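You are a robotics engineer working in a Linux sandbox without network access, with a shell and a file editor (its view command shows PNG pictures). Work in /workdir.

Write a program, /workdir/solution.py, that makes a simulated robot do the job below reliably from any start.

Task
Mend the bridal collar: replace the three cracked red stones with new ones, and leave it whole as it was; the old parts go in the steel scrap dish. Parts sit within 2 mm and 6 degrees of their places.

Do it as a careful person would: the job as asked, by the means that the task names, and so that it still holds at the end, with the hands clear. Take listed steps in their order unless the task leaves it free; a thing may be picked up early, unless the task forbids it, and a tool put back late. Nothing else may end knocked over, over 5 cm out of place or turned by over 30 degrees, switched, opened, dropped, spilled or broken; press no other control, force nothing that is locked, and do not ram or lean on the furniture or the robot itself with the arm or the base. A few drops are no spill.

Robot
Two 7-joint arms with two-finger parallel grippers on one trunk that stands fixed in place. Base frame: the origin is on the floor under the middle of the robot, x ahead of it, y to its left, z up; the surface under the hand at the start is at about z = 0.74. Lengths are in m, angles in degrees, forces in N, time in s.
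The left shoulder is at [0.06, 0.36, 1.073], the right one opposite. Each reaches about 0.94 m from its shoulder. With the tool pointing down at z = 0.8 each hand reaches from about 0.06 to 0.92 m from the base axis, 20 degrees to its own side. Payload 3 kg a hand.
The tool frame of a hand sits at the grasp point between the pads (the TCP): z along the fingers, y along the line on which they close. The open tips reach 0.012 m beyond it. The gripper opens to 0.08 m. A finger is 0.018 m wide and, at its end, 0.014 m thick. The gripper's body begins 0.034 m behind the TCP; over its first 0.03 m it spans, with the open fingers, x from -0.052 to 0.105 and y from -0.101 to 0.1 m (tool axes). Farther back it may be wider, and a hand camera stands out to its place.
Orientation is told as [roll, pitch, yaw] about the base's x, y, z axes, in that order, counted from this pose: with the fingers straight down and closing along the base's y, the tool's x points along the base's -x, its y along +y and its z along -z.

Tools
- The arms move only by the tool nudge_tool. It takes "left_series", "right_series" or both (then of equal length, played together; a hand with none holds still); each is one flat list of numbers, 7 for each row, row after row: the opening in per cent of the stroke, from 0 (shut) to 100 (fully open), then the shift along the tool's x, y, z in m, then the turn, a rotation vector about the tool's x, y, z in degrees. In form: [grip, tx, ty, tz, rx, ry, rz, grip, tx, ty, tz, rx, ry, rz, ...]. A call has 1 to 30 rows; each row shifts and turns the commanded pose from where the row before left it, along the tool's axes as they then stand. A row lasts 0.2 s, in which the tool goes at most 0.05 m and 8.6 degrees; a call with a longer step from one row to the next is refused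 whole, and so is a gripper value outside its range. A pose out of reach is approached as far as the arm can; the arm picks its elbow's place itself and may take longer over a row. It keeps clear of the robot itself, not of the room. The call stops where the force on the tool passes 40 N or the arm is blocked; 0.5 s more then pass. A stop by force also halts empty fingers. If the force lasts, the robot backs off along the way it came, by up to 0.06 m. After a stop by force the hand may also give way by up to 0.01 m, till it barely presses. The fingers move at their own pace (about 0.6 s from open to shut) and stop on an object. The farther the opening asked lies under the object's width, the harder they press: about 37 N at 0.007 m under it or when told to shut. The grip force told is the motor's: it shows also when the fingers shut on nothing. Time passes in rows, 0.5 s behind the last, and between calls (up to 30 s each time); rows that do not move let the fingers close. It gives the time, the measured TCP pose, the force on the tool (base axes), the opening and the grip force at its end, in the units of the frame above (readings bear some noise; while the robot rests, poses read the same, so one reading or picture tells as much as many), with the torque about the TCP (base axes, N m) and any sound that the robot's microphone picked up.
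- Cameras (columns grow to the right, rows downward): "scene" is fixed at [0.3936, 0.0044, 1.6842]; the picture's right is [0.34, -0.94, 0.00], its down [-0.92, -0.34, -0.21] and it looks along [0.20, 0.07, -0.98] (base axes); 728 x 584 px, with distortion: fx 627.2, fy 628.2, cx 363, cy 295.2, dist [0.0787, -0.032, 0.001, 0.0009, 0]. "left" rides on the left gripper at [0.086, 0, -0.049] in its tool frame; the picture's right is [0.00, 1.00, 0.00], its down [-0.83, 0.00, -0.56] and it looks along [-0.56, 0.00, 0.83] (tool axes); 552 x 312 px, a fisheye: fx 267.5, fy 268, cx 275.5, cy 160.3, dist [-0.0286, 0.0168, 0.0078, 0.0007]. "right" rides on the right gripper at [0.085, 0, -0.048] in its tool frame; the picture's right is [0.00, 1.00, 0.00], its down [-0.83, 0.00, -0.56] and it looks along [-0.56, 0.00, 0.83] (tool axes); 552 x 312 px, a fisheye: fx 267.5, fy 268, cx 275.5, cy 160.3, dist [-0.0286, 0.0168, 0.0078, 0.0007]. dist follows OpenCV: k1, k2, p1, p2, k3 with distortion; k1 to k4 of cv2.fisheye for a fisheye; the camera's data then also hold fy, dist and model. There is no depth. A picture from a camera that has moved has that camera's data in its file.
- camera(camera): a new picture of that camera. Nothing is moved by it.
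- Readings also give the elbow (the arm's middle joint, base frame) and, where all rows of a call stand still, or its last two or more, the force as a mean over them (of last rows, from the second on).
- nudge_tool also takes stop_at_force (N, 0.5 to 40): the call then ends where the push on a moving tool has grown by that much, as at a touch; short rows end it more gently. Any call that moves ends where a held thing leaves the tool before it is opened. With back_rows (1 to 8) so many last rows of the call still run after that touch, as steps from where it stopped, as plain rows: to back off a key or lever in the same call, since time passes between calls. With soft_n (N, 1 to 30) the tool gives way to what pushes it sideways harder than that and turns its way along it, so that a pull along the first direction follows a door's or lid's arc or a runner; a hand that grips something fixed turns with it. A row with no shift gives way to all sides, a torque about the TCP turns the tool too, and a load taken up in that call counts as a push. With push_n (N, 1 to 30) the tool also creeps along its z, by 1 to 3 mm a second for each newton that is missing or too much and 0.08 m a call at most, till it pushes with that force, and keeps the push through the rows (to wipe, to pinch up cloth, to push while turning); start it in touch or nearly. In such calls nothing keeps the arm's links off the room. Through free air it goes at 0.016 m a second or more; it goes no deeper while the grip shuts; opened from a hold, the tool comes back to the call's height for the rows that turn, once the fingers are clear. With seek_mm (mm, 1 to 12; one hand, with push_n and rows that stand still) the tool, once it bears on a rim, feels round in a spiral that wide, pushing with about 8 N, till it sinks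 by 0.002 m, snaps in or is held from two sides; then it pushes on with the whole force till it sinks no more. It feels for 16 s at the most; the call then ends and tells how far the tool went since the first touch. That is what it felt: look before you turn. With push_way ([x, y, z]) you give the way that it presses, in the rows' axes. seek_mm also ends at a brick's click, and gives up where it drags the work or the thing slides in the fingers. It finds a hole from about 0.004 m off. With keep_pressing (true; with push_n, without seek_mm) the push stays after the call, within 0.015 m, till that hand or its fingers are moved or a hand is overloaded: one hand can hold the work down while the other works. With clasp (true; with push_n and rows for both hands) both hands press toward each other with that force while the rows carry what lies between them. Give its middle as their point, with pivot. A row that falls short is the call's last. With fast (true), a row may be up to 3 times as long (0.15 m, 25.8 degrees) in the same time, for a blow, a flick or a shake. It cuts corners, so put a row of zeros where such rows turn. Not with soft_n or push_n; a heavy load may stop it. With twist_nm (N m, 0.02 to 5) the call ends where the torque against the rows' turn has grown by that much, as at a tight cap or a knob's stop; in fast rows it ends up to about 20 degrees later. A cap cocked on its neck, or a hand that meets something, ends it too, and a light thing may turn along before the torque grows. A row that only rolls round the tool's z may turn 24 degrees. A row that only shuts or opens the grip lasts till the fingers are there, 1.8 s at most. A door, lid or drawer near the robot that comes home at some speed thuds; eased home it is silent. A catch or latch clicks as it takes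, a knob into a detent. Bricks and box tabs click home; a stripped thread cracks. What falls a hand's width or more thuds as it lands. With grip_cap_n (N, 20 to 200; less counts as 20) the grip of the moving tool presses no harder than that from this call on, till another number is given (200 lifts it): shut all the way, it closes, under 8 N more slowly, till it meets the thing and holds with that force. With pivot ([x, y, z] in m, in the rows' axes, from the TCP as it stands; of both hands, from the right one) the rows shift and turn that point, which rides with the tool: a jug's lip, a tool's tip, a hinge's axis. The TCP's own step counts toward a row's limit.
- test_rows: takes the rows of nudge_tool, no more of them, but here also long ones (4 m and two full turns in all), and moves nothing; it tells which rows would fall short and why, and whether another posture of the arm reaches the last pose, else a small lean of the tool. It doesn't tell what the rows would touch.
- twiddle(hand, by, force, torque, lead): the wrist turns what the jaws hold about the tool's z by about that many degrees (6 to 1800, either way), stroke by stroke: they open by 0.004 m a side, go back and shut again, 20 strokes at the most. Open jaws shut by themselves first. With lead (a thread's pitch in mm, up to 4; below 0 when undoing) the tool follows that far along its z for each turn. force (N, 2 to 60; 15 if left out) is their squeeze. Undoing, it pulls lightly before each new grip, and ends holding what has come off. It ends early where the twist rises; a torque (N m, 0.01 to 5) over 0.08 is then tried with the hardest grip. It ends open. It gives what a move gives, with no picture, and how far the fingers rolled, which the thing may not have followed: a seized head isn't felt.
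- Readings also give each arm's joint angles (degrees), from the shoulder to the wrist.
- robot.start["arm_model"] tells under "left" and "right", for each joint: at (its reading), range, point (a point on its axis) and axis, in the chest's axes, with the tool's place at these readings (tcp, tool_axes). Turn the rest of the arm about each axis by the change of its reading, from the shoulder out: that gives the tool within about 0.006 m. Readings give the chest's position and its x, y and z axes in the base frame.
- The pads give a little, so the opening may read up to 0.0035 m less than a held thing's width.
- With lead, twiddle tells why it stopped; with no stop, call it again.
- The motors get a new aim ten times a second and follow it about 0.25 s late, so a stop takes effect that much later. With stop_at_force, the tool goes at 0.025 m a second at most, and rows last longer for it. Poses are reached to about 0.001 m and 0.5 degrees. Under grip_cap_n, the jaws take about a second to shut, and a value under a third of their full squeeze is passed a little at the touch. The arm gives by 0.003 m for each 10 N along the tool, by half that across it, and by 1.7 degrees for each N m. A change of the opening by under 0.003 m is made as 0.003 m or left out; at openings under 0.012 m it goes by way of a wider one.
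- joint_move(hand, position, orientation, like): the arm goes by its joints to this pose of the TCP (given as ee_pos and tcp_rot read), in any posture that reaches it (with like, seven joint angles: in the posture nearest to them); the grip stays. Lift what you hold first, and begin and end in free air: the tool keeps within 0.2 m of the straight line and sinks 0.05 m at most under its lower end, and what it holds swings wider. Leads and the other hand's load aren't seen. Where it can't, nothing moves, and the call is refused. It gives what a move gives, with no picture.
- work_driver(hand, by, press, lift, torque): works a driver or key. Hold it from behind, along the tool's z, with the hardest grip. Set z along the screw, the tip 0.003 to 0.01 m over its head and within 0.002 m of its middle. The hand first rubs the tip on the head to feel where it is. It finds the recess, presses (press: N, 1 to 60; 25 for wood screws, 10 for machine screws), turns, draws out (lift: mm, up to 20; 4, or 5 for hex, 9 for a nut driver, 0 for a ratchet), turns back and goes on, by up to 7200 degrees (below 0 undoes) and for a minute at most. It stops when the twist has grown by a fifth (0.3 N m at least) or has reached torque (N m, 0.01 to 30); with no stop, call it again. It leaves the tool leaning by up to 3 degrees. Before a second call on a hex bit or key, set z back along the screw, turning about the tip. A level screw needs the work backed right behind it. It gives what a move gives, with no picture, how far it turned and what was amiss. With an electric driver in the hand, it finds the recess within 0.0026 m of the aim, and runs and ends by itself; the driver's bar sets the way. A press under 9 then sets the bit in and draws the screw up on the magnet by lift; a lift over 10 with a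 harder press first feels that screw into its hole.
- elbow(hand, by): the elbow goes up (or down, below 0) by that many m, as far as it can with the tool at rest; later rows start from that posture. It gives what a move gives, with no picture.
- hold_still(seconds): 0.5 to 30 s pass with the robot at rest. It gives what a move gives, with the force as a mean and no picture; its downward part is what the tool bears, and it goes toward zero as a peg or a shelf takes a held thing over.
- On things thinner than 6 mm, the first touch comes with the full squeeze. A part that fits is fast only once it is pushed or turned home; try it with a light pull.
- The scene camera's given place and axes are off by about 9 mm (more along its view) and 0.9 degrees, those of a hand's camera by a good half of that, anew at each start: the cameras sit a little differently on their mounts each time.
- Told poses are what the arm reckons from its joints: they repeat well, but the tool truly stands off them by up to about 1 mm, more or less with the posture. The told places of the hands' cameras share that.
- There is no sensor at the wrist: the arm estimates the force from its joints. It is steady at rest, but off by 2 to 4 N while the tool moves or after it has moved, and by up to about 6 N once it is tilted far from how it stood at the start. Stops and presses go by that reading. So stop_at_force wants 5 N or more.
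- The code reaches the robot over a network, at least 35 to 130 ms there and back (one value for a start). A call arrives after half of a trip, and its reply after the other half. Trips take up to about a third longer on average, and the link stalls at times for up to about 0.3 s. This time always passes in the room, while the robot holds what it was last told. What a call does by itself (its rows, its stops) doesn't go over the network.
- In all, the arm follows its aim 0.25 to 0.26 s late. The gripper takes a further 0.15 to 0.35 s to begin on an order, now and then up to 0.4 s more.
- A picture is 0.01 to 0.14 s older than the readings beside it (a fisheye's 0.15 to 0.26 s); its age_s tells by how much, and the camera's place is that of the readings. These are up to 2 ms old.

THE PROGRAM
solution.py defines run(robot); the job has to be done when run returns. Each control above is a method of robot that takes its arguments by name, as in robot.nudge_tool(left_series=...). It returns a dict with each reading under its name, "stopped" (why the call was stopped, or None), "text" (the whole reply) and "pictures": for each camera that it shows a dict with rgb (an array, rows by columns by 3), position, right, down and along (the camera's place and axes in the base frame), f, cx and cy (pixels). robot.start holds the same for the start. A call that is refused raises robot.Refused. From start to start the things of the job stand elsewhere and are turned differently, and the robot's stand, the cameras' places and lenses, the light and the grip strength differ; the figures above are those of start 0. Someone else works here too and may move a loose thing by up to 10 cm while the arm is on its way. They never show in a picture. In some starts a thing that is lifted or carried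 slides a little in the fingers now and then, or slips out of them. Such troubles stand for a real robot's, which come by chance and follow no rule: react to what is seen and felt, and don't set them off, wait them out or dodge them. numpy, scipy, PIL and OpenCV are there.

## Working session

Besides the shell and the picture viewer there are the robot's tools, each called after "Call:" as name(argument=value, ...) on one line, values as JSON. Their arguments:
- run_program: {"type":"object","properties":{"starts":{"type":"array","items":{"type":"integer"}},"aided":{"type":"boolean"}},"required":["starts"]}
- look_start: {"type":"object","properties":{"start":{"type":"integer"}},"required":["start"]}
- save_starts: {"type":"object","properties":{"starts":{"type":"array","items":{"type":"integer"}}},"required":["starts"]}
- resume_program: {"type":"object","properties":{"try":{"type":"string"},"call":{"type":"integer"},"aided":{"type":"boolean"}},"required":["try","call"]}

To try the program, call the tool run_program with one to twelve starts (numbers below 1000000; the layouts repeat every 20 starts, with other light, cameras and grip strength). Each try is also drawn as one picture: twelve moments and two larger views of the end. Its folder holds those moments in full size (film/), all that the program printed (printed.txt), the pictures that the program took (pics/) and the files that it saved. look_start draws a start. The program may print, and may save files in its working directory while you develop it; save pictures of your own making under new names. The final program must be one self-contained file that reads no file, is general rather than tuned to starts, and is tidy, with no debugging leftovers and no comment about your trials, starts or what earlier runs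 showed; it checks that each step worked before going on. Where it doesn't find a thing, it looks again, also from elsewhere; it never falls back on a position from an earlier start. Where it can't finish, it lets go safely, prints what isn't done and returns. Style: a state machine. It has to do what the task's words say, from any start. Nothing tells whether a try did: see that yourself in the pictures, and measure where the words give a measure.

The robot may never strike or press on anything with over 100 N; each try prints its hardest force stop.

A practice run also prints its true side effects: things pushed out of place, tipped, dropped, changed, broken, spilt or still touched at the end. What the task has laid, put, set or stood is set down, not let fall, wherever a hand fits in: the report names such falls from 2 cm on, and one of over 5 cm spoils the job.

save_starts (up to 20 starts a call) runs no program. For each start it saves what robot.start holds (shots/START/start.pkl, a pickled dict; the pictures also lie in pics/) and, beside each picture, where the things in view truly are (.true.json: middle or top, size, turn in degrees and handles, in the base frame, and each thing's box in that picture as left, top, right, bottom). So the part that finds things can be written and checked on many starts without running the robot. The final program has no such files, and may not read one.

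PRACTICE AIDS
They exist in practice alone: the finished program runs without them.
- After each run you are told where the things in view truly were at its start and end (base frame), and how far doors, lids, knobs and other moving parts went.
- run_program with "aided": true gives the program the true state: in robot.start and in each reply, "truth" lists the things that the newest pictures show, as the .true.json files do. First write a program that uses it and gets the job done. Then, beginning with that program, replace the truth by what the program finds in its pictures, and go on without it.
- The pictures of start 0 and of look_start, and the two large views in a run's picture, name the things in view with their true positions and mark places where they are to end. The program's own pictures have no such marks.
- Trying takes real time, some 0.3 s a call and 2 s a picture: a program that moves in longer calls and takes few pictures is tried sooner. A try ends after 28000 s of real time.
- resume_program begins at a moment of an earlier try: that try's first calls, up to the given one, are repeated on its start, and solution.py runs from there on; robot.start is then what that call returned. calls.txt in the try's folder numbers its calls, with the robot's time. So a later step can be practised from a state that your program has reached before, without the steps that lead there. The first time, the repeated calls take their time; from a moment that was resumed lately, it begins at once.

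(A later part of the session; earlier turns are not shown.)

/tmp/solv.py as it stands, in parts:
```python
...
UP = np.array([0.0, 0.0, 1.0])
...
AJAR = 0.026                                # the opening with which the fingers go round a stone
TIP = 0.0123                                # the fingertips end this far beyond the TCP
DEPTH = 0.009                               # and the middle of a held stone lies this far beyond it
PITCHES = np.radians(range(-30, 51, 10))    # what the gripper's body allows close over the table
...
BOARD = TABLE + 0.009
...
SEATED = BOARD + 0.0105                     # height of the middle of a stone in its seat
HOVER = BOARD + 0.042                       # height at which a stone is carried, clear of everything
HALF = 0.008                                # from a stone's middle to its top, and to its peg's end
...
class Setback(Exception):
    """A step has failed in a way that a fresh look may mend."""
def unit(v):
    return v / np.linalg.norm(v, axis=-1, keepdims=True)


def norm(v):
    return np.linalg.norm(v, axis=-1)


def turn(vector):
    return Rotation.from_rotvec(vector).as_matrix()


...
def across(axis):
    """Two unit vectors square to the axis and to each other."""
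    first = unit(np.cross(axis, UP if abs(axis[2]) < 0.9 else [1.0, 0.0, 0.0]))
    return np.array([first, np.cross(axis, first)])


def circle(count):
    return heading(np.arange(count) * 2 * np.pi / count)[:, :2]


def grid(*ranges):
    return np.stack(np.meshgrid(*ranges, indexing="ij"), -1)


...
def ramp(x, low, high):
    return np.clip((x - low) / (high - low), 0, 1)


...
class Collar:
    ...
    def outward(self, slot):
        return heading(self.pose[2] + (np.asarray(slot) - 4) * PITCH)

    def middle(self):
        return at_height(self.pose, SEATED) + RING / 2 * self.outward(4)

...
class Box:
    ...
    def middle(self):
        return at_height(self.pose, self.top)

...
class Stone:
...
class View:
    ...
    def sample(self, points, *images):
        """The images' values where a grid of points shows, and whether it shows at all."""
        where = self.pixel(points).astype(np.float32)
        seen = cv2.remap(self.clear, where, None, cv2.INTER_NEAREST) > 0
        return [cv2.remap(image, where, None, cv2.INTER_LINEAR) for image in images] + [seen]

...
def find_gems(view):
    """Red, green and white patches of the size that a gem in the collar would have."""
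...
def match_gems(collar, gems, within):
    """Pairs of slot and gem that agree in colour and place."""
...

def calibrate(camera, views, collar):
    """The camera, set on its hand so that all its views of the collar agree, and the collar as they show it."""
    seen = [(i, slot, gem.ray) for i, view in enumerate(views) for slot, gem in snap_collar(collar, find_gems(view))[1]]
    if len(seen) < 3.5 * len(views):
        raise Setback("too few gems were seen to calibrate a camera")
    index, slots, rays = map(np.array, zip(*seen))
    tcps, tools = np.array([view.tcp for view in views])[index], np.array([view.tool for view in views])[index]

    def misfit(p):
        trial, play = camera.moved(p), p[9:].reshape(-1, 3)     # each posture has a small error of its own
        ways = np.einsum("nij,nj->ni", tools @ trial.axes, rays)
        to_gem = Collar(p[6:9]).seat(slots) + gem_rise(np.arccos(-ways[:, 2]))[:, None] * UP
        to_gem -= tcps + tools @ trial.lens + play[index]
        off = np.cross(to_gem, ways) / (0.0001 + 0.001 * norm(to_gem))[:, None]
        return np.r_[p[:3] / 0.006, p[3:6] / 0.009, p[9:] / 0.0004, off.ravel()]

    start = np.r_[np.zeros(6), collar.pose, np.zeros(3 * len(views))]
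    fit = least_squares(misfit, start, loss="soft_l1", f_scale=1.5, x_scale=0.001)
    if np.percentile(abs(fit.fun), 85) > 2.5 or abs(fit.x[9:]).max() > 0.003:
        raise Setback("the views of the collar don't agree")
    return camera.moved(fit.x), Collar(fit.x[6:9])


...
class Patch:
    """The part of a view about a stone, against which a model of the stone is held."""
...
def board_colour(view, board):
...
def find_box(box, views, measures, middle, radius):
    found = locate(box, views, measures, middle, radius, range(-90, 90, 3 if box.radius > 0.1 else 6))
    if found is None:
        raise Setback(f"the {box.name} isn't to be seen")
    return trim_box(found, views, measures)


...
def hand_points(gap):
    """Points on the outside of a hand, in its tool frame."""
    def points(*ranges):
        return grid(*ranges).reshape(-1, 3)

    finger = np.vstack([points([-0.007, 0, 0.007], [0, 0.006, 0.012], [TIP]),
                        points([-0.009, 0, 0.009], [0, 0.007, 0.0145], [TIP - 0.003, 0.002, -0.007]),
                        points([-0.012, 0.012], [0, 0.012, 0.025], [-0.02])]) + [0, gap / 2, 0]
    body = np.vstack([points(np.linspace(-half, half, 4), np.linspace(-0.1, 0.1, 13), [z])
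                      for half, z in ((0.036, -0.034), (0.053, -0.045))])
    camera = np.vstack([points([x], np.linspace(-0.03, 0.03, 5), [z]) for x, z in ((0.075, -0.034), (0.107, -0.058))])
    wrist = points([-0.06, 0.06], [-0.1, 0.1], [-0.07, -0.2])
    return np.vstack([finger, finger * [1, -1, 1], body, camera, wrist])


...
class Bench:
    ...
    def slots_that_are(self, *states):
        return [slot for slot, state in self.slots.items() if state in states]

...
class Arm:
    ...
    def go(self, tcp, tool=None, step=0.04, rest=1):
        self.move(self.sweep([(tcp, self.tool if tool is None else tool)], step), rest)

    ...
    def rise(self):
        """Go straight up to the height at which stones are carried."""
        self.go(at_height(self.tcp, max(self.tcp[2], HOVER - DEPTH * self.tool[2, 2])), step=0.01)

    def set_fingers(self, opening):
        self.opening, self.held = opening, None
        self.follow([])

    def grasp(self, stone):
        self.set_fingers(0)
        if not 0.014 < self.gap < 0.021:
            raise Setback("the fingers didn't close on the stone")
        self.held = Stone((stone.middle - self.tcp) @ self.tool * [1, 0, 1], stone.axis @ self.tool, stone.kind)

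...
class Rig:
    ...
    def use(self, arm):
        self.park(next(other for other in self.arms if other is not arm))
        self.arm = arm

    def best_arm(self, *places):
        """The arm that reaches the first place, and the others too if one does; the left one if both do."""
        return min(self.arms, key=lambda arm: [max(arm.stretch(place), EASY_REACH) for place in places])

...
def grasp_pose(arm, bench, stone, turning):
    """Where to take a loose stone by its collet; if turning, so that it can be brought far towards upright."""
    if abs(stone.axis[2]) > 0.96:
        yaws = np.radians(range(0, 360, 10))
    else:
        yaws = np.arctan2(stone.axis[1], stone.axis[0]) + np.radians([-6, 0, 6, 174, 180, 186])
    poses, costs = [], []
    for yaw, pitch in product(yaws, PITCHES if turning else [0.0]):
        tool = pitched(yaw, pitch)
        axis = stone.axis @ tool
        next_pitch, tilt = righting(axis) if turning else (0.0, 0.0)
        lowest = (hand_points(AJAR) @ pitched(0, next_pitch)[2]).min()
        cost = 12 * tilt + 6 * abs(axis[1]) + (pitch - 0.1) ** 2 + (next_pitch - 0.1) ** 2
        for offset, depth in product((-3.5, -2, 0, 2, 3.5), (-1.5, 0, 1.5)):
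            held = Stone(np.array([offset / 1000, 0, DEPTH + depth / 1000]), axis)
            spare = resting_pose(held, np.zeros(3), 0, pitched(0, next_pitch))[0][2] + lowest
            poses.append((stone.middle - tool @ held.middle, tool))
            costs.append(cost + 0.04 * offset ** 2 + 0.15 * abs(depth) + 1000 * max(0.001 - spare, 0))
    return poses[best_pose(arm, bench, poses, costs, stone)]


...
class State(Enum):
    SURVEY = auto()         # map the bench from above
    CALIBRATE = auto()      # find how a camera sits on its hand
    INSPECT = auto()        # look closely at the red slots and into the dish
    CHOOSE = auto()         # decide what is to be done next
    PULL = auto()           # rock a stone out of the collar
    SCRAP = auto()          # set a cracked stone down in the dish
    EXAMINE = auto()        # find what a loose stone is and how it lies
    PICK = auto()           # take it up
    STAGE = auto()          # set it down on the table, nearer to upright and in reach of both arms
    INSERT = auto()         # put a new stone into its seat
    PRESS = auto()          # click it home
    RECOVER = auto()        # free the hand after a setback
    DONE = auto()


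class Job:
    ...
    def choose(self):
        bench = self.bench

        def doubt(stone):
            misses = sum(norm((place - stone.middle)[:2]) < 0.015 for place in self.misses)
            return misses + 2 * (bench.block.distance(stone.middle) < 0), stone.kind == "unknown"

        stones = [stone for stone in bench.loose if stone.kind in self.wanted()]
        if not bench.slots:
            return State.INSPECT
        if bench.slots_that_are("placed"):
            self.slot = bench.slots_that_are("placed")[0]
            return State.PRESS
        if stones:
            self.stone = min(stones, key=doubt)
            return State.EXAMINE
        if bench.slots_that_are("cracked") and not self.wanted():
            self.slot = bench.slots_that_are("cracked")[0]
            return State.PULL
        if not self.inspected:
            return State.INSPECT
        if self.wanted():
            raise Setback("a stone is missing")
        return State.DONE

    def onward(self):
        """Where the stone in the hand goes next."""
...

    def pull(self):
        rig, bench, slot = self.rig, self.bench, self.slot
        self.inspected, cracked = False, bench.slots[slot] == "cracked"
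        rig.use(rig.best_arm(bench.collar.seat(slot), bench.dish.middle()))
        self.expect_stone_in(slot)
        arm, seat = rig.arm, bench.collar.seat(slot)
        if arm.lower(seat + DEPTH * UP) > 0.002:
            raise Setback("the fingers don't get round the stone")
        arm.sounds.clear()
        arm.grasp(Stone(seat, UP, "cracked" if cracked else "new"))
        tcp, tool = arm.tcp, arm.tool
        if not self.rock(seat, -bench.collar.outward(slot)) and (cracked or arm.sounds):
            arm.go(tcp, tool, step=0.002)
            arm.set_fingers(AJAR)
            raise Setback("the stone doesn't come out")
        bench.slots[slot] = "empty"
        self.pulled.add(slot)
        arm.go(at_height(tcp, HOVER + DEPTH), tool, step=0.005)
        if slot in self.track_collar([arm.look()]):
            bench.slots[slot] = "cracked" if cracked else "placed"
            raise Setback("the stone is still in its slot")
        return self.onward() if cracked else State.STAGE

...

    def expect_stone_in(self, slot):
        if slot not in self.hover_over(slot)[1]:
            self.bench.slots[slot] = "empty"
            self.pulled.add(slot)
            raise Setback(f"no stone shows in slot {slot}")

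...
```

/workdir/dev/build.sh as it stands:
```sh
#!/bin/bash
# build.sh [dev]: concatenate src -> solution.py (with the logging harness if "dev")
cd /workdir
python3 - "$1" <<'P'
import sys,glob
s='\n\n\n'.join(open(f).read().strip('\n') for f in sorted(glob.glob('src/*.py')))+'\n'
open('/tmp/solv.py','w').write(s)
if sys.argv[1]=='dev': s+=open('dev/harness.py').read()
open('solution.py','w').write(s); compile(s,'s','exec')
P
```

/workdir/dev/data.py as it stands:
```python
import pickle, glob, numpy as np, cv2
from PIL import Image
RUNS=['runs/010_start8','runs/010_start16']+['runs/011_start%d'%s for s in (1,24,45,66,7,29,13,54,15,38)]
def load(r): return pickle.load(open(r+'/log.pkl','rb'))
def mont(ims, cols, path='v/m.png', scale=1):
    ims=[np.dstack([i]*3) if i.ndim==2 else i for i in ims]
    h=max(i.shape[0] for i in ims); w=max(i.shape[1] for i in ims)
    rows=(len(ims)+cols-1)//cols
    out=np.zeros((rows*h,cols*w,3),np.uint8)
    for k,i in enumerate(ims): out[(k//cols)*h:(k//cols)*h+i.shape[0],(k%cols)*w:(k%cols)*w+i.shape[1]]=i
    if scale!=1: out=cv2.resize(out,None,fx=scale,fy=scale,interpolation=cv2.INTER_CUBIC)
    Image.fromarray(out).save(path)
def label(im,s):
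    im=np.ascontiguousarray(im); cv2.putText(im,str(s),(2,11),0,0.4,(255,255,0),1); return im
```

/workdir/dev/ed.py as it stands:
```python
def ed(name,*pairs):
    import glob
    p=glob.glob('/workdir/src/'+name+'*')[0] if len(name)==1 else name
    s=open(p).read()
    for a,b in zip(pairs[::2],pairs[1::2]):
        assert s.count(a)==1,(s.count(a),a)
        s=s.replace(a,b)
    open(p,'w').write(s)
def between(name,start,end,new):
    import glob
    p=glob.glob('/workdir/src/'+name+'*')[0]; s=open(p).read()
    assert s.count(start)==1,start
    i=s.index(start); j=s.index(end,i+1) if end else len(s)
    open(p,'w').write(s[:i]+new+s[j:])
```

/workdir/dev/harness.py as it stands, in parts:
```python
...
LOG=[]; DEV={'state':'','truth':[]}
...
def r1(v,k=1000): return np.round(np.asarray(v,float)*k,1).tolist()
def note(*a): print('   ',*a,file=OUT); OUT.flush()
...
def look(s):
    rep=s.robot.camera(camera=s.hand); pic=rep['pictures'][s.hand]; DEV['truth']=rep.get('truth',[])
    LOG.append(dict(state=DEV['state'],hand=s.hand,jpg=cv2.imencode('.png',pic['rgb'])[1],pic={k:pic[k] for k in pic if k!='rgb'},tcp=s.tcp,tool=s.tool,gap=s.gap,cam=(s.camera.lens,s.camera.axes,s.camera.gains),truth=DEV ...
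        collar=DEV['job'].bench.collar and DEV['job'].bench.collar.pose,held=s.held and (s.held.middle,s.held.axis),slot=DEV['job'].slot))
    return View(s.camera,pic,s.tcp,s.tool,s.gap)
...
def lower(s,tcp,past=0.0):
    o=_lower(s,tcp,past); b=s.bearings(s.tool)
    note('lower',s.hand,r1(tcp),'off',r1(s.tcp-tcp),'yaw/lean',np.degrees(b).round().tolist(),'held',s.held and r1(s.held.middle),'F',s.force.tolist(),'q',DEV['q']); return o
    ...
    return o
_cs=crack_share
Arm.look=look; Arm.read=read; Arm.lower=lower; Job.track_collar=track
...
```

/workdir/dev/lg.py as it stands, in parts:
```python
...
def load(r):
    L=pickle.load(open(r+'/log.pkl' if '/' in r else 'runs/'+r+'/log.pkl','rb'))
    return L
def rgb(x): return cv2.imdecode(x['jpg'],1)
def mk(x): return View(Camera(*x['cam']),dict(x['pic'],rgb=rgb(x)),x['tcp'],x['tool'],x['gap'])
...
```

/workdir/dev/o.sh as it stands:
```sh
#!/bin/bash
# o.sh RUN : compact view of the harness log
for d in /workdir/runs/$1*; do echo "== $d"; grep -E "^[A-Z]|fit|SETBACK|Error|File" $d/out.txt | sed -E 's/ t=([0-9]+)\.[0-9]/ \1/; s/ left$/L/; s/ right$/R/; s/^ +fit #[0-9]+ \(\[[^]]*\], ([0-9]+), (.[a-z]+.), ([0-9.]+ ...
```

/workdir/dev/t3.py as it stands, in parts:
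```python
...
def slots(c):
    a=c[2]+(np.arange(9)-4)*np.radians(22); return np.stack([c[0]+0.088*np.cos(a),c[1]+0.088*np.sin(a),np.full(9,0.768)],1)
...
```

```bash
cd /workdir
cd dev; python3 - <<'E'
from ed import *
ed('a','DEPTH = 0.009  ','DEPTH = 0.008  ',
'HOVER = BOARD','UNCLICKED = 0.0012                          # a stone that is loose in its seat stands this much higher\nHOVER = BOARD')
ed('c','''    finger = np.vstack([points([-0.007, 0, 0.007], [0, 0.006, 0.012], [TIP]),
                        points([-0.009, 0, 0.009], [0, 0.007, 0.0145], [TIP - 0.003, 0.002, -0.007]),
''','''    finger = np.vstack([points([-0.009, 0, 0.009], [0, 0.007, 0.014], [TIP, 0.003, -0.007]),
''','''product((-3.5, -2, 0, 2, 3.5), (-1.5, 0, 1.5))''','''product((-3.5, -2, 0, 2, 3.5), (0, 1.3, 2.6))''','0.15 * abs(depth)','0.15 * depth')
ed('d','''    PULL = auto()           # rock a stone out of the collar
''','''    PRY = auto()            # rock a cracked stone till it comes loose in its seat
    PULL = auto()           # lift a loose stone out of the collar
''','''            self.slot = bench.slots_that_are("cracked")[0]
            return State.PULL''','''            self.slot = bench.slots_that_are("cracked")[0]
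            return State.PRY''')
between('d','    def pull(self):','    def expect_stone_in','''    def pry(self):
        rig, bench, slot = self.rig, self.bench, self.slot
        self.inspected = False
        rig.use(rig.best_arm(bench.collar.seat(slot), bench.dish.middle()))
        self.expect_stone_in(slot)
        arm, seat, inward = rig.arm, bench.collar.seat(slot), -bench.collar.outward(slot)
        arm.sounds.clear()
        if arm.lower(seat + 0.0055 * UP) > 0.002:           # so deep that the pads take in the seat as well
            raise Setback("the fingers don't get round the stone")
        arm.set_fingers(0)
        edge, tip = seat + 0.0085 * inward - 0.004 * UP, turn(np.cross(UP, inward) * np.radians(2))
        for _ in range(6):
            if not arm.sounds:
                arm.go(edge + tip @ (arm.tcp - edge), tip @ arm.tool, rest=0)
        arm.set_fingers(AJAR)
        arm.rise()
        return State.PULL

    def pull(self):
        bench, arm, slot = self.bench, self.arm, self.slot
        self.expect_stone_in(slot)
        cracked, collar = bench.slots[slot] == "cracked", bench.collar
        stone = Stone(collar.seat(slot) + UNCLICKED * UP, UP, "cracked" if cracked else "new")
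        if arm.lower(stone.middle + DEPTH * UP) > 0.002:
            raise Setback("the fingers don't get round the stone")
        arm.grasp(stone)
        tcp, before = arm.tcp, find_gems(arm.look())
        arm.go(tcp + 0.008 * UP, step=0.003)
        if not stays(collar, slot, before, find_gems(arm.look())):
            arm.lower(tcp)
            arm.set_fingers(AJAR)
            raise Setback("the collar comes up with the stone")
        bench.slots[slot] = "empty"
        self.pulled.add(slot)
        arm.rise()
        return self.onward() if cracked else State.STAGE

''')
ed('b','''def calibrate(camera''','''def stays(collar, slot, before, after):
    """Whether the gems next to a slot show in the same places in two views."""
    first, second = (dict(match_gems(collar, gems, 0.012)) for gems in (before, after))
    both = sorted(first.keys() & second.keys() - {slot}, key=lambda other: abs(other - slot))
    return bool(both) and norm(first[both[0]].place - second[both[0]].place) < 0.002


def calibrate(camera''')
ed('harness.py','''_cs=crack_share''','''_stays=stays
def stays(collar,slot,before,after):
    a,b=(dict(match_gems(collar,g,0.012)) for g in (before,after)); note('stays #%d'%(len(LOG)-1),slot,{k:r1(norm(a[k].place-b[k].place)) for k in a if k in b}); return _stays(collar,slot,before,after)''')
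E
sed -i 's/|PULL|/|PULL|PRY|/' o.sh; cd ..; dev/build.sh dev
```

```text
(no output)
```

Call:
run_program(starts=[8,16], aided=true)

```text
start 8: the program ran to its end; ended at 706 s after 513 calls; force stops 0; side effects: none; picture: runs/022_start8/film.png
truly, at the start (base frame, m): bridal collar middle [0.662, 0.062, 0.752], turned -93.0 degrees; red stone middle [0.683, 0.149, 0.76], turned -93.0 degrees; white stone middle [0.65, 0.143, 0.76], turned -93.0 degrees; red stone middle [0.479, 0.206, 0.748], turned 34.0 degrees; green stone middle [0.602, 0.098, 0.76], turned -93.0 degrees; red stone middle [0.613, 0.165, 0.758], turned 37.0 degrees; green stone middle [0.599, 0.032, 0.76], turned -93.0 degrees; red stone middle [0.616, 0.003, 0.76], turned -93.0 degrees; white stone middle [0.642, -0.017, 0.76], turned -93.0 degrees; red stone middle [0.52, 0.357, 0.757], turned 29.0 degrees; cracked red stone middle [0.621, 0.125, 0.76], turned -93.0 degrees; cracked red stone middle [0.594, 0.065, 0.76], turned -93.0 degrees; cracked red stone middle [0.675, -0.026, 0.76], turned -93.0 degrees; dish top [0.59, -0.151, 0.753], turned -91.0 degrees; pink stone middle [0.58, 0.259, 0.765], turned 89.0 degrees; steel scrap dish middle [0.59, -0.151, 0.758], turned -91.0 degrees
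truly, at the end (base frame, m): bridal collar middle [0.663, 0.068, 0.752], turned -87.0 degrees; red stone middle [0.674, 0.157, 0.76], turned -87.0 degrees; white stone middle [0.642, 0.148, 0.76], turned -87.0 degrees; red stone middle [0.684, -0.018, 0.76], turned -93.0 degrees; green stone middle [0.599, 0.098, 0.76], turned -87.0 degrees; red stone middle [0.594, 0.064, 0.76], turned 91.0 degrees; green stone middle [0.603, 0.032, 0.76], turned -87.0 degrees; red stone middle [0.623, 0.005, 0.76], turned -87.0 degrees; white stone middle [0.651, -0.013, 0.76], turned -87.0 degrees; red stone middle [0.615, 0.127, 0.76], turned -102.0 degrees; cracked red stone middle [0.589, -0.177, 0.761], turned 147.0 degrees; cracked red stone middle [0.59, -0.151, 0.761], turned -92.0 degrees; cracked red stone middle [0.591, -0.124, 0.761], turned 174.0 degrees; dish top [0.59, -0.151, 0.753], turned -91.0 degrees; pink stone middle [0.58, 0.259, 0.765], turned 89.0 degrees; stone holder middle [0.6, 0.259, 0.755], turned -91.0 degrees
Pull: the collar comes up with the stone.
Pull: the collar comes up with the stone.
Pull: the collar comes up with the stone.
The collar is mended, and the cracked stones are in the dish.

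start 16: the program ran to its end; ended at 838 s after 602 calls; force stops 0; side effects: none; picture: runs/022_start16/film.png
truly, at the start (base frame, m): bridal collar middle [0.758, -0.098, 0.752], turned -97.0 degrees; red stone middle [0.785, -0.012, 0.76], turned -97.0 degrees; white stone middle [0.752, -0.015, 0.76], turned -97.0 degrees; red stone middle [0.677, 0.195, 0.757], turned -44.0 degrees; green stone middle [0.7, -0.057, 0.76], turned -97.0 degrees; red stone middle [0.674, 0.238, 0.757], turned 36.0 degrees; green stone middle [0.692, -0.122, 0.76], turned -97.0 degrees; red stone middle [0.706, -0.152, 0.76], turned -97.0 degrees; white stone middle [0.731, -0.175, 0.76], turned -97.0 degrees; red stone middle [0.675, 0.04, 0.757], turned -121.0 degrees; cracked red stone middle [0.722, -0.031, 0.76], turned -97.0 degrees; cracked red stone middle [0.69, -0.089, 0.76], turned -97.0 degrees; cracked red stone middle [0.763, -0.187, 0.76], turned -97.0 degrees; dish top [0.696, -0.283, 0.753], turned -89.0 degrees; steel scrap dish middle [0.696, -0.283, 0.758], turned -89.0 degrees; pink stone middle [0.669, 0.127, 0.765], turned 91.0 degrees
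truly, at the end (base frame, m): bridal collar middle [0.761, -0.09, 0.752], turned -90.0 degrees; red stone middle [0.777, -0.001, 0.76], turned -90.0 degrees; white stone middle [0.744, -0.009, 0.76], turned -90.0 degrees; red stone middle [0.693, -0.09, 0.76], turned -124.0 degrees; green stone middle [0.699, -0.057, 0.76], turned -90.0 degrees; red stone middle [0.778, -0.177, 0.76], turned 4.0 degrees; green stone middle [0.699, -0.123, 0.76], turned -90.0 degrees; red stone middle [0.718, -0.151, 0.76], turned -90.0 degrees; white stone middle [0.746, -0.17, 0.76], turned -90.0 degrees; red stone middle [0.717, -0.029, 0.76], turned 113.0 degrees; cracked red stone middle [0.696, -0.306, 0.761], turned -44.0 degrees; cracked red stone middle [0.695, -0.249, 0.761], turned -90.0 degrees; cracked red stone middle [0.696, -0.276, 0.761], turned 8.0 degrees; dish top [0.696, -0.282, 0.753], turned -89.0 degrees; steel scrap dish middle [0.696, -0.282, 0.758], turned -89.0 degrees
Pull: the collar comes up with the stone.
Examine: no stone lies where one was expected.
Pull: the collar comes up with the stone.
Pick: the stone isn't where it was.
Survey: the dish isn't to be seen.
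Survey: the dish isn't to be seen.
The collar is mended, and the cracked stones are in the dish.
```

```bash
cd /workdir; dev/o.sh 022; grep -hE "stays|heard" runs/022*/out.txt | cut -c1-130
```

```text
== /workdir/runs/022_start16
SURV0#0L CALI14#4R CALI32#11R SURV58#18L INSP73#22R PRY115#32R PULL128#33R   !! SETBACK PULL the collar comes up with the stone #35 RECO141#36R SURV144#36R PRY157#40L PULL182#41R SCRA192#44R EXAM206#45R (0 'new' 0.01|0) PICK217#48L STAG231#49L EXAM245#49L     fit #51 None true ('red stone', [560.0, 194.0, 748.0], 180)   !! SETBACK EXAMINE no stone lies where one was expected #51 RECO258#52R SURV260#52R EXAM272#56L (180 'unknown' 0.0|180) PICK294#59R STAG306#60R EXAM319#60R (99 'unknown' 0.0|90) PICK329#63R STAG342#64R EXAM356#64R (0 'new' 0.03|0) PICK367#67R INSE378#68R PRES388#69R PRY405#70R PULL418#71R   !! SETBACK PULL the collar comes up with the stone #73 RECO431#74R SURV433#74R PRY446#78L PULL472#79R SCRA483#82R EXAM495#83R (180 'unknown' 0.0|180) PICK503#86R   !! SETBACK PICK the stone isn't where it was #86 RECO506#87R SURV509#87R   !! SETBACK SURVEY the dish isn't to be seen #90 RECO520#91L SURV524#91L   !! SETBACK SURVEY the dish isn't to be seen #94 RECO535#95R SURV538#95R EXAM550#99L (180 'unknown' 0.0|180) PICK567#102R STAG580#103R EXAM593#103R (96 'unknown' 0.0|90) PICK603#106R STAG614#107R EXAM628#107R (0 'new' 0.0|0) PICK638#110R INSE650#111R PRES662#112R PRY677#113R PULL693#114R SCRA703#117R EXAM717#118R (0 'new' 0.0|0) PICK727#121L STAG739#122L EXAM750#122L (0 'new' 0.0|0) PICK766#125R INSE777#126R PRES789#127R INSP807#128R END 838 elbows 0.401 0.4589 
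== /workdir/runs/022_start8
SURV0#0L CALI13#4R CALI31#11R SURV56#18L INSP70#22R PRY100#32L PULL113#33L   !! SETBACK PULL the collar comes up with the stone #35 RECO127#36L SURV129#36L PRY140#40R PULL164#41L SCRA175#44L EXAM192#45L (0 'new' 0.05|0) PICK201#48L INSE212#49L PRES225#50L PRY241#51L PULL253#52L   !! SETBACK PULL the collar comes up with the stone #54 RECO267#55L SURV269#55L PRY281#59R PULL302#60L SCRA312#63L EXAM324#64L (141 'unknown' 0.0|138) PICK333#67L STAG345#68L EXAM357#68L (92 'unknown' 0.0|90) PICK363#71L STAG376#72L EXAM388#72L (0 'new' 0.07|0) PICK394#75L INSE409#76L PRES421#77L PRY437#78L PULL452#79L   !! SETBACK PULL the collar comes up with the stone #81 RECO466#82L SURV468#82L PRY481#86R PULL505#87L SCRA515#90L EXAM529#91L (180 'unknown' 0.0|180) PICK537#94L STAG551#95L EXAM565#95L (94 'unknown' 0.0|90) PICK572#98L STAG585#99L EXAM597#99L (31 'new' 0.01|30) PICK605#102L STAG618#103L EXAM630#103L (0 'new' 0.0|0) PICK638#106L INSE650#107L PRES660#108L INSP676#109L END 706 elbows 0.5189 0.3821 
    125.3 ['heard: pop']  [722.6, -32.3, 765.3] [-0.5, -1.0, 2.9] gap 0.0182
    126.8 ['heard: snap']  [722.5, -32.2, 765.3] [0.06, -0.99, 0.31] gap 0.0262
    stays #35 2 {3: 7.3, 4: 4.9, 5: 7.8}
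    179.2 ['heard: pop']  [720.3, -30.6, 766.1] [1.1, -0.9, 1.5] gap 0.0173
    stays #43 2 {3: 0.2, 4: 0.2, 5: 0.3}
    403.3 ['heard: snap']  [719.5, -27.9, 779.7] [-2.74, -2.14, 15.49] gap 0.0
    415.3 ['heard: pop']  [695.1, -90.2, 765.2] [-0.7, -0.2, 0.0] gap 0.017
    416.5 ['heard: snap']  [695.2, -90.5, 766.0] [-0.49, -0.63, -0.9] gap 0.0259
    stays #73 4 {5: 6.1, 6: 3.1, 7: 4.9}
    469.3 ['heard: pop']  [696.5, -89.8, 766.4] [0.6, -0.7, -2.9] gap 0.017
    stays #81 4 {5: 0.1, 6: 0.2, 7: 0.2}
    675.6 ['heard: snap']  [694.0, -91.3, 779.9] [-1.44, -2.54, 13.83] gap 0.0
    690.1 ['heard: pop']  [779.9, -177.5, 768.2] [0.0, -1.2, 3.3] gap 0.0166
    stays #116 8 {5: 0.3, 6: 0.3}
    805.6 ['heard: snap']  [779.9, -177.3, 779.8] [-1.55, -2.16, 17.22] gap 0.0
    110.5 ['heard: pop']  [620.8, 124.8, 765.5] [-0.5, -1.1, 0.3] gap 0.0186
    111.7 ['heard: snap']  [620.7, 124.9, 765.4] [0.4, -1.28, -1.16] gap 0.0254
    stays #35 2 {3: 5.2, 4: 2.2, 5: 1.8, 6: 1.6}
    161.7 ['heard: pop']  [622.1, 124.9, 766.9] [-1.6, 1.2, 2.6] gap 0.0171
    stays #43 2 {4: 0.1, 5: 0.1}
    239.4 ['heard: snap']  [620.3, 126.4, 779.9] [-0.07, 0.47, 15.9] gap 0.0
    250.6 ['heard: pop']  [597.7, 64.9, 764.6] [2.01, -0.34, 1.15] gap 0.0171
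    251.8 ['heard: snap']  [597.7, 64.9, 764.6] [2.0, -0.32, 1.18] gap 0.0261
    stays #54 4 {1: 7.1, 2: 5.7}
    299.3 ['heard: pop']  [597.8, 65.2, 766.4] [0.5, 0.2, -0.1] gap 0.0173
    stays #62 4 {1: 0.1, 2: 0.1, 3: 0.1}
    435.1 ['heard: snap']  [597.1, 63.6, 780.1] [0.61, 0.86, 17.84] gap 0.0
    449.5 ['heard: pop']  [686.4, -17.6, 765.8] [0.7, 0.4, 1.0] gap 0.0192
    451.0 ['heard: snap']  [686.4, -17.6, 765.8] [-0.14, 0.38, 0.89] gap 0.0262
    stays #81 8 {5: 1.2, 6: 2.3}
    502.3 ['heard: pop']  [685.1, -17.5, 767.1] [0.4, -1.4, 0.3] gap 0.0173
    stays #89 8 {5: 0.1, 6: 0.1}
    674.6 ['heard: snap']  [685.2, -18.0, 780.1] [-2.63, 2.59, 14.9] gap 0.0
```

```bash
cd /workdir
awk '/EXAMINE t=495/,/EXAMINE t=550/' runs/022_start16/out.txt | cut -c1-250; cat dev/lg.py; python3 dev/lg.py 022_start16 "[86,85,87,88,89,90,91,92]" 2
```

```text
EXAMINE t=495.2 #83 right
    fit #85 ([560.5, 193.7, 749.0], 180, 'unknown', 0.0) true ('red stone', [560.0, 194.0, 748.0], 180)
PICK t=503.8 #86 right
  !! SETBACK PICK the stone isn't where it was #86
RECOVER t=506.9 #87 right
SURVEY t=509.0 #87 right
  !! SETBACK SURVEY the dish isn't to be seen #90
RECOVER t=520.7 #91 left
SURVEY t=524.3 #91 left
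  !! SETBACK SURVEY the dish isn't to be seen #94
RECOVER t=535.4 #95 right
SURVEY t=538.2 #95 right
    board [730.2, -77.3, 19.3] collar [781.6, -90.2, 3142.9] dish [695.5, -276.4, 19.8] block [687.6, 129.6, 16.0] [[689.0, 127.0, 755.0]] loose [[559.2, 177.7, 748.0], [671.7, 134.2, 769.0], [673.2, 237.7, 748.0], [716.7, 107.2, 769.0]]
EXAMINE t=550.1 #99 left
import sys,pickle,numpy as np,cv2
sys.path.insert(0,'/tmp'); sys.path.insert(0,'/workdir/dev')
from solv import *
from data import mont,label
def load(r):
    L=pickle.load(open(r+'/log.pkl' if '/' in r else 'runs/'+r+'/log.pkl','rb'))
    return L
def rgb(x): return cv2.imdecode(x['jpg'],1)
def mk(x): return View(Camera(*x['cam']),dict(x['pic'],rgb=rgb(x)),x['tcp'],x['tool'],x['gap'])
if __name__=='__main__':
    L=load(sys.argv[1]); idx=eval(sys.argv[2]); cols=int(sys.argv[3]) if len(sys.argv)>3 else 3
    mont([label(rgb(L[i]),f"{i} {L[i]['state']} {L[i]['hand']}") for i in idx],cols)
```

View /workdir/v/m.png

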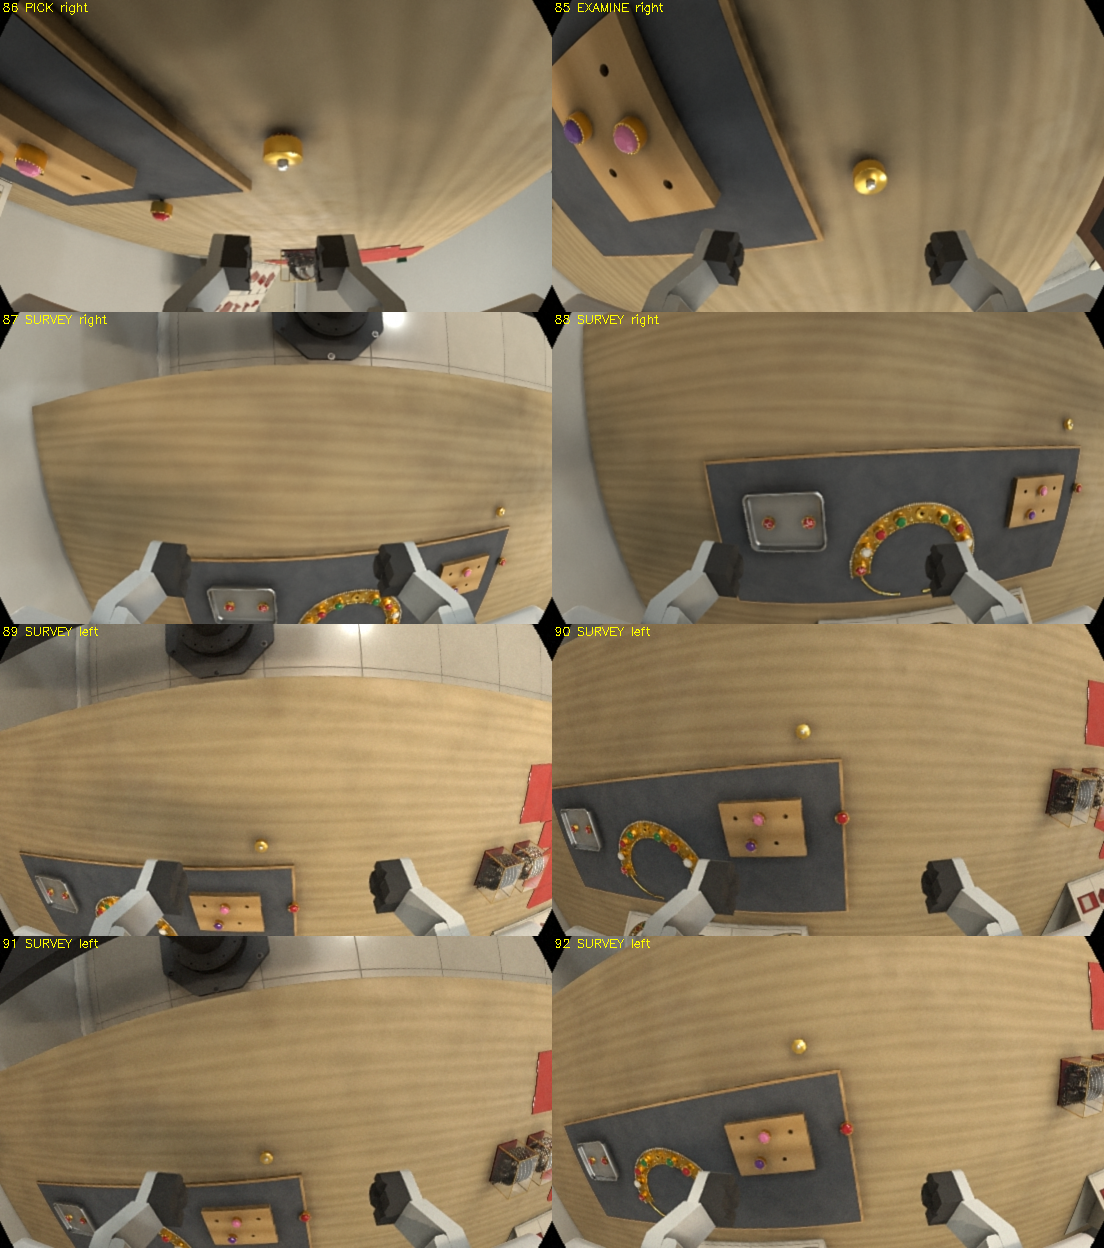

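```bash
cd /workdir; grep -A2 "EXAMINE t=550" runs/022_start16/out.txt | cut -c1-200; cat > dev/t20.py <<'E'
from lg import *
import glob,solv
def score_map(shape, views, measures, middle, radius, yaws):
    step = 0.004
    span = np.arange(-radius - shape.radius, radius + shape.radius, step)
    points = grid(middle[0] + span, middle[1] + span, [shape.top])[:, :, 0]
    total, weight = 0, 1e-9
    for view, measure in zip(views, measures):
        values, seen = view.sample(points, measure)
        share = seen * unit(view.at - points)[..., 2] ** 6
        total, weight = total + share * (values - 0.5), weight + share
    picture, near = (total / weight).astype(np.float32), abs(points[..., :2] - middle[:2]).max(-1) < radius
    size = int((shape.radius + 0.016) / step); cells=grid(*[np.arange(-size, size + 1) * step] * 2); S=0
    for yaw in np.radians(yaws):
        distance = replace(shape, pose=np.array([0, 0, yaw])).distance(cells)
        inside, outside = (distance < 0) & (distance > -0.03), (distance > 0) & (distance < 0.016)
        S=np.maximum(S,near * cv2.filter2D(picture, -1, inside / inside.sum() - outside / outside.sum()))
    p=points.reshape(-1,3)[S.argmax()]; far=norm(points-p)>0.07; q=points[far][S[far].argmax()]
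    return '%.2f %s 2nd %.2f %s'%(S.max(),r1(p[:2]),S[far].max(),r1(q[:2]))
def r1(v): return np.round(np.asarray(v)*1000).astype(int).tolist()
for r in sys.argv[1:]:
  for d in sorted(glob.glob('runs/'+r+'*')):
    L=load(d); S=[i for i,x in enumerate(L) if x['state']=='SURVEY'][4:]
    for k in list(range(0,len(S)-3,4))[:: 2 if 'start8' in d else 1][:8]:
        views=[mk(L[i]) for i in S[k:k+4]]
        board = find_box(Box("board", (0.122, 0.314), BOARD, BOARD), views, [1 - v.warm for v in views], np.array([0.62, 0]), 0.3)
        out=[]
        for lo,hi in ((1.15,1.5),(1.1,1.3)):
            steel=[(ramp(v.rgb.mean(2) / board_colour(v, board).mean(), lo,hi) * (1 - v.warm)).astype(np.float32) for v in views]
            out.append(score_map(Box("dish", (0.045, 0.055), BOARD + 0.018, BOARD + 0.018),views,steel,board.pose,0.4,range(-90,90,15)))
        print(d[5:],S[k],' | '.join(out))
E
python3 dev/t20.py 012 013 016 022
```

```text
EXAMINE t=550.1 #99 left
    fit #101 ([560.4, 192.9, 748.8], 180, 'unknown', 0.0) true ('red stone', [560.0, 194.0, 748.0], 180)
PICK t=567.9 #102 right
012_start0 18 0.73 [594, -170] 2nd 0.36 [806, 162] | 0.79 [594, -170] 2nd 0.36 [806, 162]
012_start0 38 0.77 [596, -167] 2nd 0.40 [868, 273] | 0.82 [596, -167] 2nd 0.40 [868, 273]
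012_start0 74 0.68 [593, -167] 2nd 0.37 [801, 161] | 0.77 [593, -167] 2nd 0.39 [553, 301]
012_start0 92 0.75 [596, -171] 2nd 0.37 [868, 277] | 0.79 [596, -171] 2nd 0.41 [688, 297]
012_start0 101 0.71 [596, -170] 2nd 0.35 [804, 166] | 0.78 [596, -170] 2nd 0.40 [688, 302]
012_start0 113 0.74 [596, -167] 2nd 0.35 [828, 165] | 0.78 [596, -167] 2nd 0.40 [688, 297]
012_start0 126 0.66 [596, -166] 2nd 0.36 [800, 162] | 0.76 [596, -166] 2nd 0.40 [556, 302]
012_start0 135 0.72 [596, -170] 2nd 0.41 [808, 162] | 0.78 [596, -170] 2nd 0.43 [688, 298]
013_start1 18 0.83 [640, -119] 2nd 0.40 [1028, 457] | 0.87 [640, -119] 2nd 0.40 [1028, 457]
013_start1 42 0.82 [639, -119] 2nd 0.34 [855, 173] | 0.87 [639, -119] 2nd 0.33 [855, 173]
013_start1 46 0.83 [640, -119] 2nd 0.34 [968, 357] | 0.88 [640, -119] 2nd 0.34 [968, 357]
013_start1 66 0.83 [639, -119] 2nd 0.39 [855, 173] | 0.87 [639, -119] 2nd 0.39 [855, 173]
013_start16 18 0.58 [695, -284] 2nd 0.28 [1079, -468] | 0.78 [695, -284] 2nd 0.28 [1079, -468]
013_start16 40 0.62 [694, -280] 2nd 0.30 [998, -204] | 0.74 [694, -280] 2nd 0.30 [998, -204]
013_start16 52 0.60 [696, -284] 2nd 0.34 [1124, 288] | 0.80 [696, -284] 2nd 0.34 [1124, 288]
013_start16 60 0.61 [694, -280] 2nd 0.35 [922, -84] | 0.72 [694, -284] 2nd 0.35 [922, -84]
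013_start16 68 0.63 [695, -283] 2nd 0.24 [1063, -475] | 0.82 [695, -283] 2nd 0.24 [1063, -475]
013_start16 76 0.62 [695, -284] 2nd 0.29 [1083, 320] | 0.82 [695, -284] 2nd 0.29 [1083, 320]
013_start16 84 0.68 [695, -284] 2nd 0.37 [923, -84] | 0.77 [695, -284] 2nd 0.37 [923, -84]
013_start16 92 0.59 [695, -284] 2nd 0.35 [1123, 312] | 0.81 [695, -284] 2nd 0.35 [1123, 312]
013_start8 18 0.78 [590, -149] 2nd 0.33 [802, 155] | 0.83 [590, -149] 2nd 0.33 [802, 155]
013_start8 44 0.76 [589, -149] 2nd 0.29 [793, 147] | 0.81 [589, -149] 2nd 0.29 [793, 147]
013_start8 60 0.79 [589, -150] 2nd 0.35 [965, 398] | 0.84 [589, -150] 2nd 0.36 [965, 398]
013_start8 76 0.78 [590, -150] 2nd 0.30 [1030, -314] | 0.81 [590, -150] 2nd 0.29 [1030, -314]
013_start8 92 0.77 [589, -150] 2nd 0.28 [865, 250] | 0.81 [589, -150] 2nd 0.28 [565, 314]
013_start8 108 0.74 [589, -150] 2nd 0.30 [789, 150] | 0.80 [589, -150] 2nd 0.30 [789, 150]
013_start8 124 0.78 [589, -150] 2nd 0.29 [789, 146] | 0.83 [589, -150] 2nd 0.29 [789, 146]
013_start8 140 0.78 [590, -150] 2nd 0.28 [826, -34] | 0.81 [590, -150] 2nd 0.28 [826, -34]
016_start0 18 0.74 [596, -165] 2nd 0.37 [804, 167] | 0.79 [596, -165] 2nd 0.39 [688, 303]
016_start1 18 0.84 [639, -119] 2nd 0.41 [1023, 453] | 0.88 [639, -119] 2nd 0.41 [1023, 453]
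016_start1 51 0.73 [639, -119] 2nd 0.30 [859, 173] | 0.77 [639, -119] 2nd 0.33 [615, 345]
016_start8 18 0.79 [589, -151] 2nd 0.34 [801, 153] | 0.83 [589, -151] 2nd 0.34 [801, 153]
016_start8 68 0.69 [589, -150] 2nd 0.30 [793, 146] | 0.77 [589, -150] 2nd 0.38 [565, 318]
022_start16 18 0.59 [695, -281] 2nd 0.28 [1087, -473] | 0.78 [695, -281] 2nd 0.28 [1087, -473]
022_start16 36 0.62 [695, -281] 2nd 0.30 [923, -89] | 0.75 [695, -281] 2nd 0.30 [923, -89]
022_start16 52 0.43 [695, -284] 2nd 0.34 [1123, 288] | 0.70 [695, -280] 2nd 0.34 [1123, 288]
022_start16 74 0.55 [695, -281] 2nd 0.34 [931, -97] | 0.70 [695, -281] 2nd 0.34 [931, -97]
022_start16 87 0.37 [695, -280] 2nd 0.23 [1055, 320] | 0.61 [695, -280] 2nd 0.23 [1055, 320]
022_start16 91 0.33 [695, -280] 2nd 0.27 [1087, 320] | 0.58 [695, -280] 2nd 0.27 [1087, 320]
022_start16 95 0.49 [695, -284] 2nd 0.37 [923, -88] | 0.62 [695, -284] 2nd 0.37 [923, -88]
022_start8 18 0.78 [589, -151] 2nd 0.34 [797, 157] | 0.82 [589, -151] 2nd 0.34 [797, 157]
022_start8 55 0.69 [590, -150] 2nd 0.31 [794, 146] | 0.76 [590, -150] 2nd 0.37 [562, 318]
```

```bash
cd /workdir; cat > dev/t21.py <<'E'
from lg import *
import glob
def sc(view,m):
    points = m + 0.005 * circle(16) @ across(unit(m - view.at))
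    red, gold, _ = view.sample(points[None], view.red, view.gold)
    a=((red > 0.27) | (gold > 0.45)).mean()
    p=Patch(view,m,Collar(np.array([5.,5,0]))); flat=grid(*[np.arange(-32,32)*0.0005]*2).reshape(-1,2)
    core=norm(flat)<0.006
    return '%.2f/%.2f'%(a,p.body[core].mean())
for r in sys.argv[1:]:
  for d in sorted(glob.glob('runs/'+r+'*')):
    L=load(d); n=0
    for i,x in enumerate(L):
        if x['state']!='PICK': continue
        T=[t for t in x['truth']+L[i-1]['truth']+L[i-2]['truth'] if 'red stone' in t['name'] and norm((np.array(t['centre'])-x['tcp'])[:2])<0.015]
        if not T or (T[0]['tilt']==0 and n>1) or n>7: continue
        n+=1; v=mk(x); m=np.array(T[0]['centre'])
        print(d[5:],i,T[0]['tilt'],sc(v,m),'| 5mm',*[sc(v,m+0.005*x['tool'][:,1]*s) for s in(-1,1)],'| absent',*[sc(v,m+0.025*x['tool'][:,1]*s) for s in(-1,1)])
E
python3 dev/t21.py 013 016_start1 022
```

```text
013_start1 36 0 1.00/1.00 | 5mm 0.50/0.78 0.62/0.95 | absent 0.00/0.00 0.00/0.00
013_start1 40 0 1.00/1.00 | 5mm 0.69/0.92 0.56/0.76 | absent 0.00/0.00 0.00/0.00
013_start16 36 0 0.94/1.00 | 5mm 0.69/0.94 0.56/0.82 | absent 0.00/0.10 0.00/0.00
013_start16 47 90 0.88/0.99 | 5mm 0.94/0.98 0.38/0.67 | absent 0.00/0.00 0.00/0.00
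013_start16 99 180 0.75/0.97 | 5mm 0.81/0.94 0.44/0.80 | absent 0.00/0.00 0.00/0.05
013_start16 119 180 0.88/0.95 | 5mm 0.69/0.85 0.75/0.93 | absent 0.00/0.00 0.00/0.00
013_start16 127 180 0.88/0.94 | 5mm 0.69/0.86 0.69/0.92 | absent 0.00/0.00 0.00/0.00
013_start16 131 180 0.81/0.95 | 5mm 0.75/0.89 0.69/0.89 | absent 0.00/0.00 0.00/0.00
013_start16 135 180 0.81/0.93 | 5mm 0.69/0.92 0.69/0.85 | absent 0.00/0.00 0.00/0.00
013_start16 147 180 0.88/0.96 | 5mm 0.81/0.92 0.69/0.84 | absent 0.00/0.00 0.00/0.00
013_start8 43 138 0.94/0.99 | 5mm 0.69/0.89 0.69/0.90 | absent 0.00/0.00 0.19/0.22
013_start8 51 138 1.00/1.00 | 5mm 0.69/0.92 0.56/0.85 | absent 0.00/0.00 0.00/0.05
013_start8 59 138 0.94/1.00 | 5mm 0.69/0.89 0.56/0.89 | absent 0.00/0.00 0.12/0.15
013_start8 67 138 0.94/0.99 | 5mm 0.69/0.88 0.62/0.90 | absent 0.00/0.00 0.19/0.16
013_start8 75 138 0.88/0.98 | 5mm 0.62/0.89 0.62/0.89 | absent 0.00/0.00 0.19/0.14
013_start8 83 138 1.00/0.99 | 5mm 0.69/0.90 0.56/0.87 | absent 0.00/0.00 0.19/0.20
013_start8 91 138 0.94/0.99 | 5mm 0.69/0.90 0.62/0.87 | absent 0.00/0.00 0.19/0.14
013_start8 99 138 1.00/0.99 | 5mm 0.69/0.89 0.69/0.89 | absent 0.00/0.00 0.19/0.21
016_start1 39 0 1.00/1.00 | 5mm 0.50/0.83 0.69/0.91 | absent 0.00/0.00 0.00/0.00
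016_start1 49 0 0.94/1.00 | 5mm 0.62/0.92 0.62/0.81 | absent 0.00/0.00 0.00/0.00
016_start1 58 180 0.81/0.92 | 5mm 0.62/0.87 0.62/0.89 | absent 0.00/0.00 0.00/0.00
016_start1 62 180 0.81/0.90 | 5mm 0.62/0.84 0.69/0.90 | absent 0.00/0.00 0.00/0.00
016_start1 70 180 0.88/0.90 | 5mm 0.69/0.90 0.62/0.83 | absent 0.00/0.00 0.00/0.00
016_start1 74 180 0.81/0.89 | 5mm 0.69/0.90 0.62/0.81 | absent 0.00/0.00 0.00/0.00
016_start1 78 180 0.75/0.89 | 5mm 0.69/0.90 0.56/0.82 | absent 0.00/0.00 0.00/0.00
016_start1 82 180 0.81/0.89 | 5mm 0.69/0.88 0.62/0.85 | absent 0.00/0.00 0.00/0.00
022_start16 48 0 1.00/1.00 | 5mm 0.69/0.89 0.50/0.76 | absent 0.00/0.18 0.00/0.25
022_start16 59 180 0.69/0.91 | 5mm 0.62/0.93 0.44/0.71 | absent 0.00/0.00 0.00/0.21
022_start16 63 90 1.00/1.00 | 5mm 0.62/0.89 0.56/0.82 | absent 0.00/0.00 0.00/0.00
022_start16 86 180 0.62/0.86 | 5mm 0.69/0.87 0.44/0.73 | absent 0.00/0.01 0.00/0.00
022_start16 102 180 0.69/0.89 | 5mm 0.56/0.88 0.44/0.77 | absent 0.00/0.01 0.00/0.00
022_start16 106 90 1.00/1.00 | 5mm 0.62/0.92 0.50/0.77 | absent 0.00/0.00 0.00/0.00
022_start8 48 0 1.00/1.00 | 5mm 0.56/0.83 0.69/0.90 | absent 0.00/0.00 0.00/0.00
022_start8 67 138 0.94/0.95 | 5mm 0.38/0.81 0.56/0.94 | absent 0.00/0.00 0.56/0.83
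022_start8 71 90 1.00/1.00 | 5mm 0.75/0.91 0.69/0.84 | absent 0.00/0.00 0.00/0.00
022_start8 94 180 0.81/0.90 | 5mm 0.50/0.86 0.50/0.83 | absent 0.00/0.00 0.00/0.12
022_start8 98 90 1.00/1.00 | 5mm 0.69/0.87 0.62/0.87 | absent 0.00/0.00 0.00/0.00
022_start8 102 30 1.00/1.00 | 5mm 0.69/0.85 0.69/0.88 | absent 0.00/0.00 0.00/0.00
```

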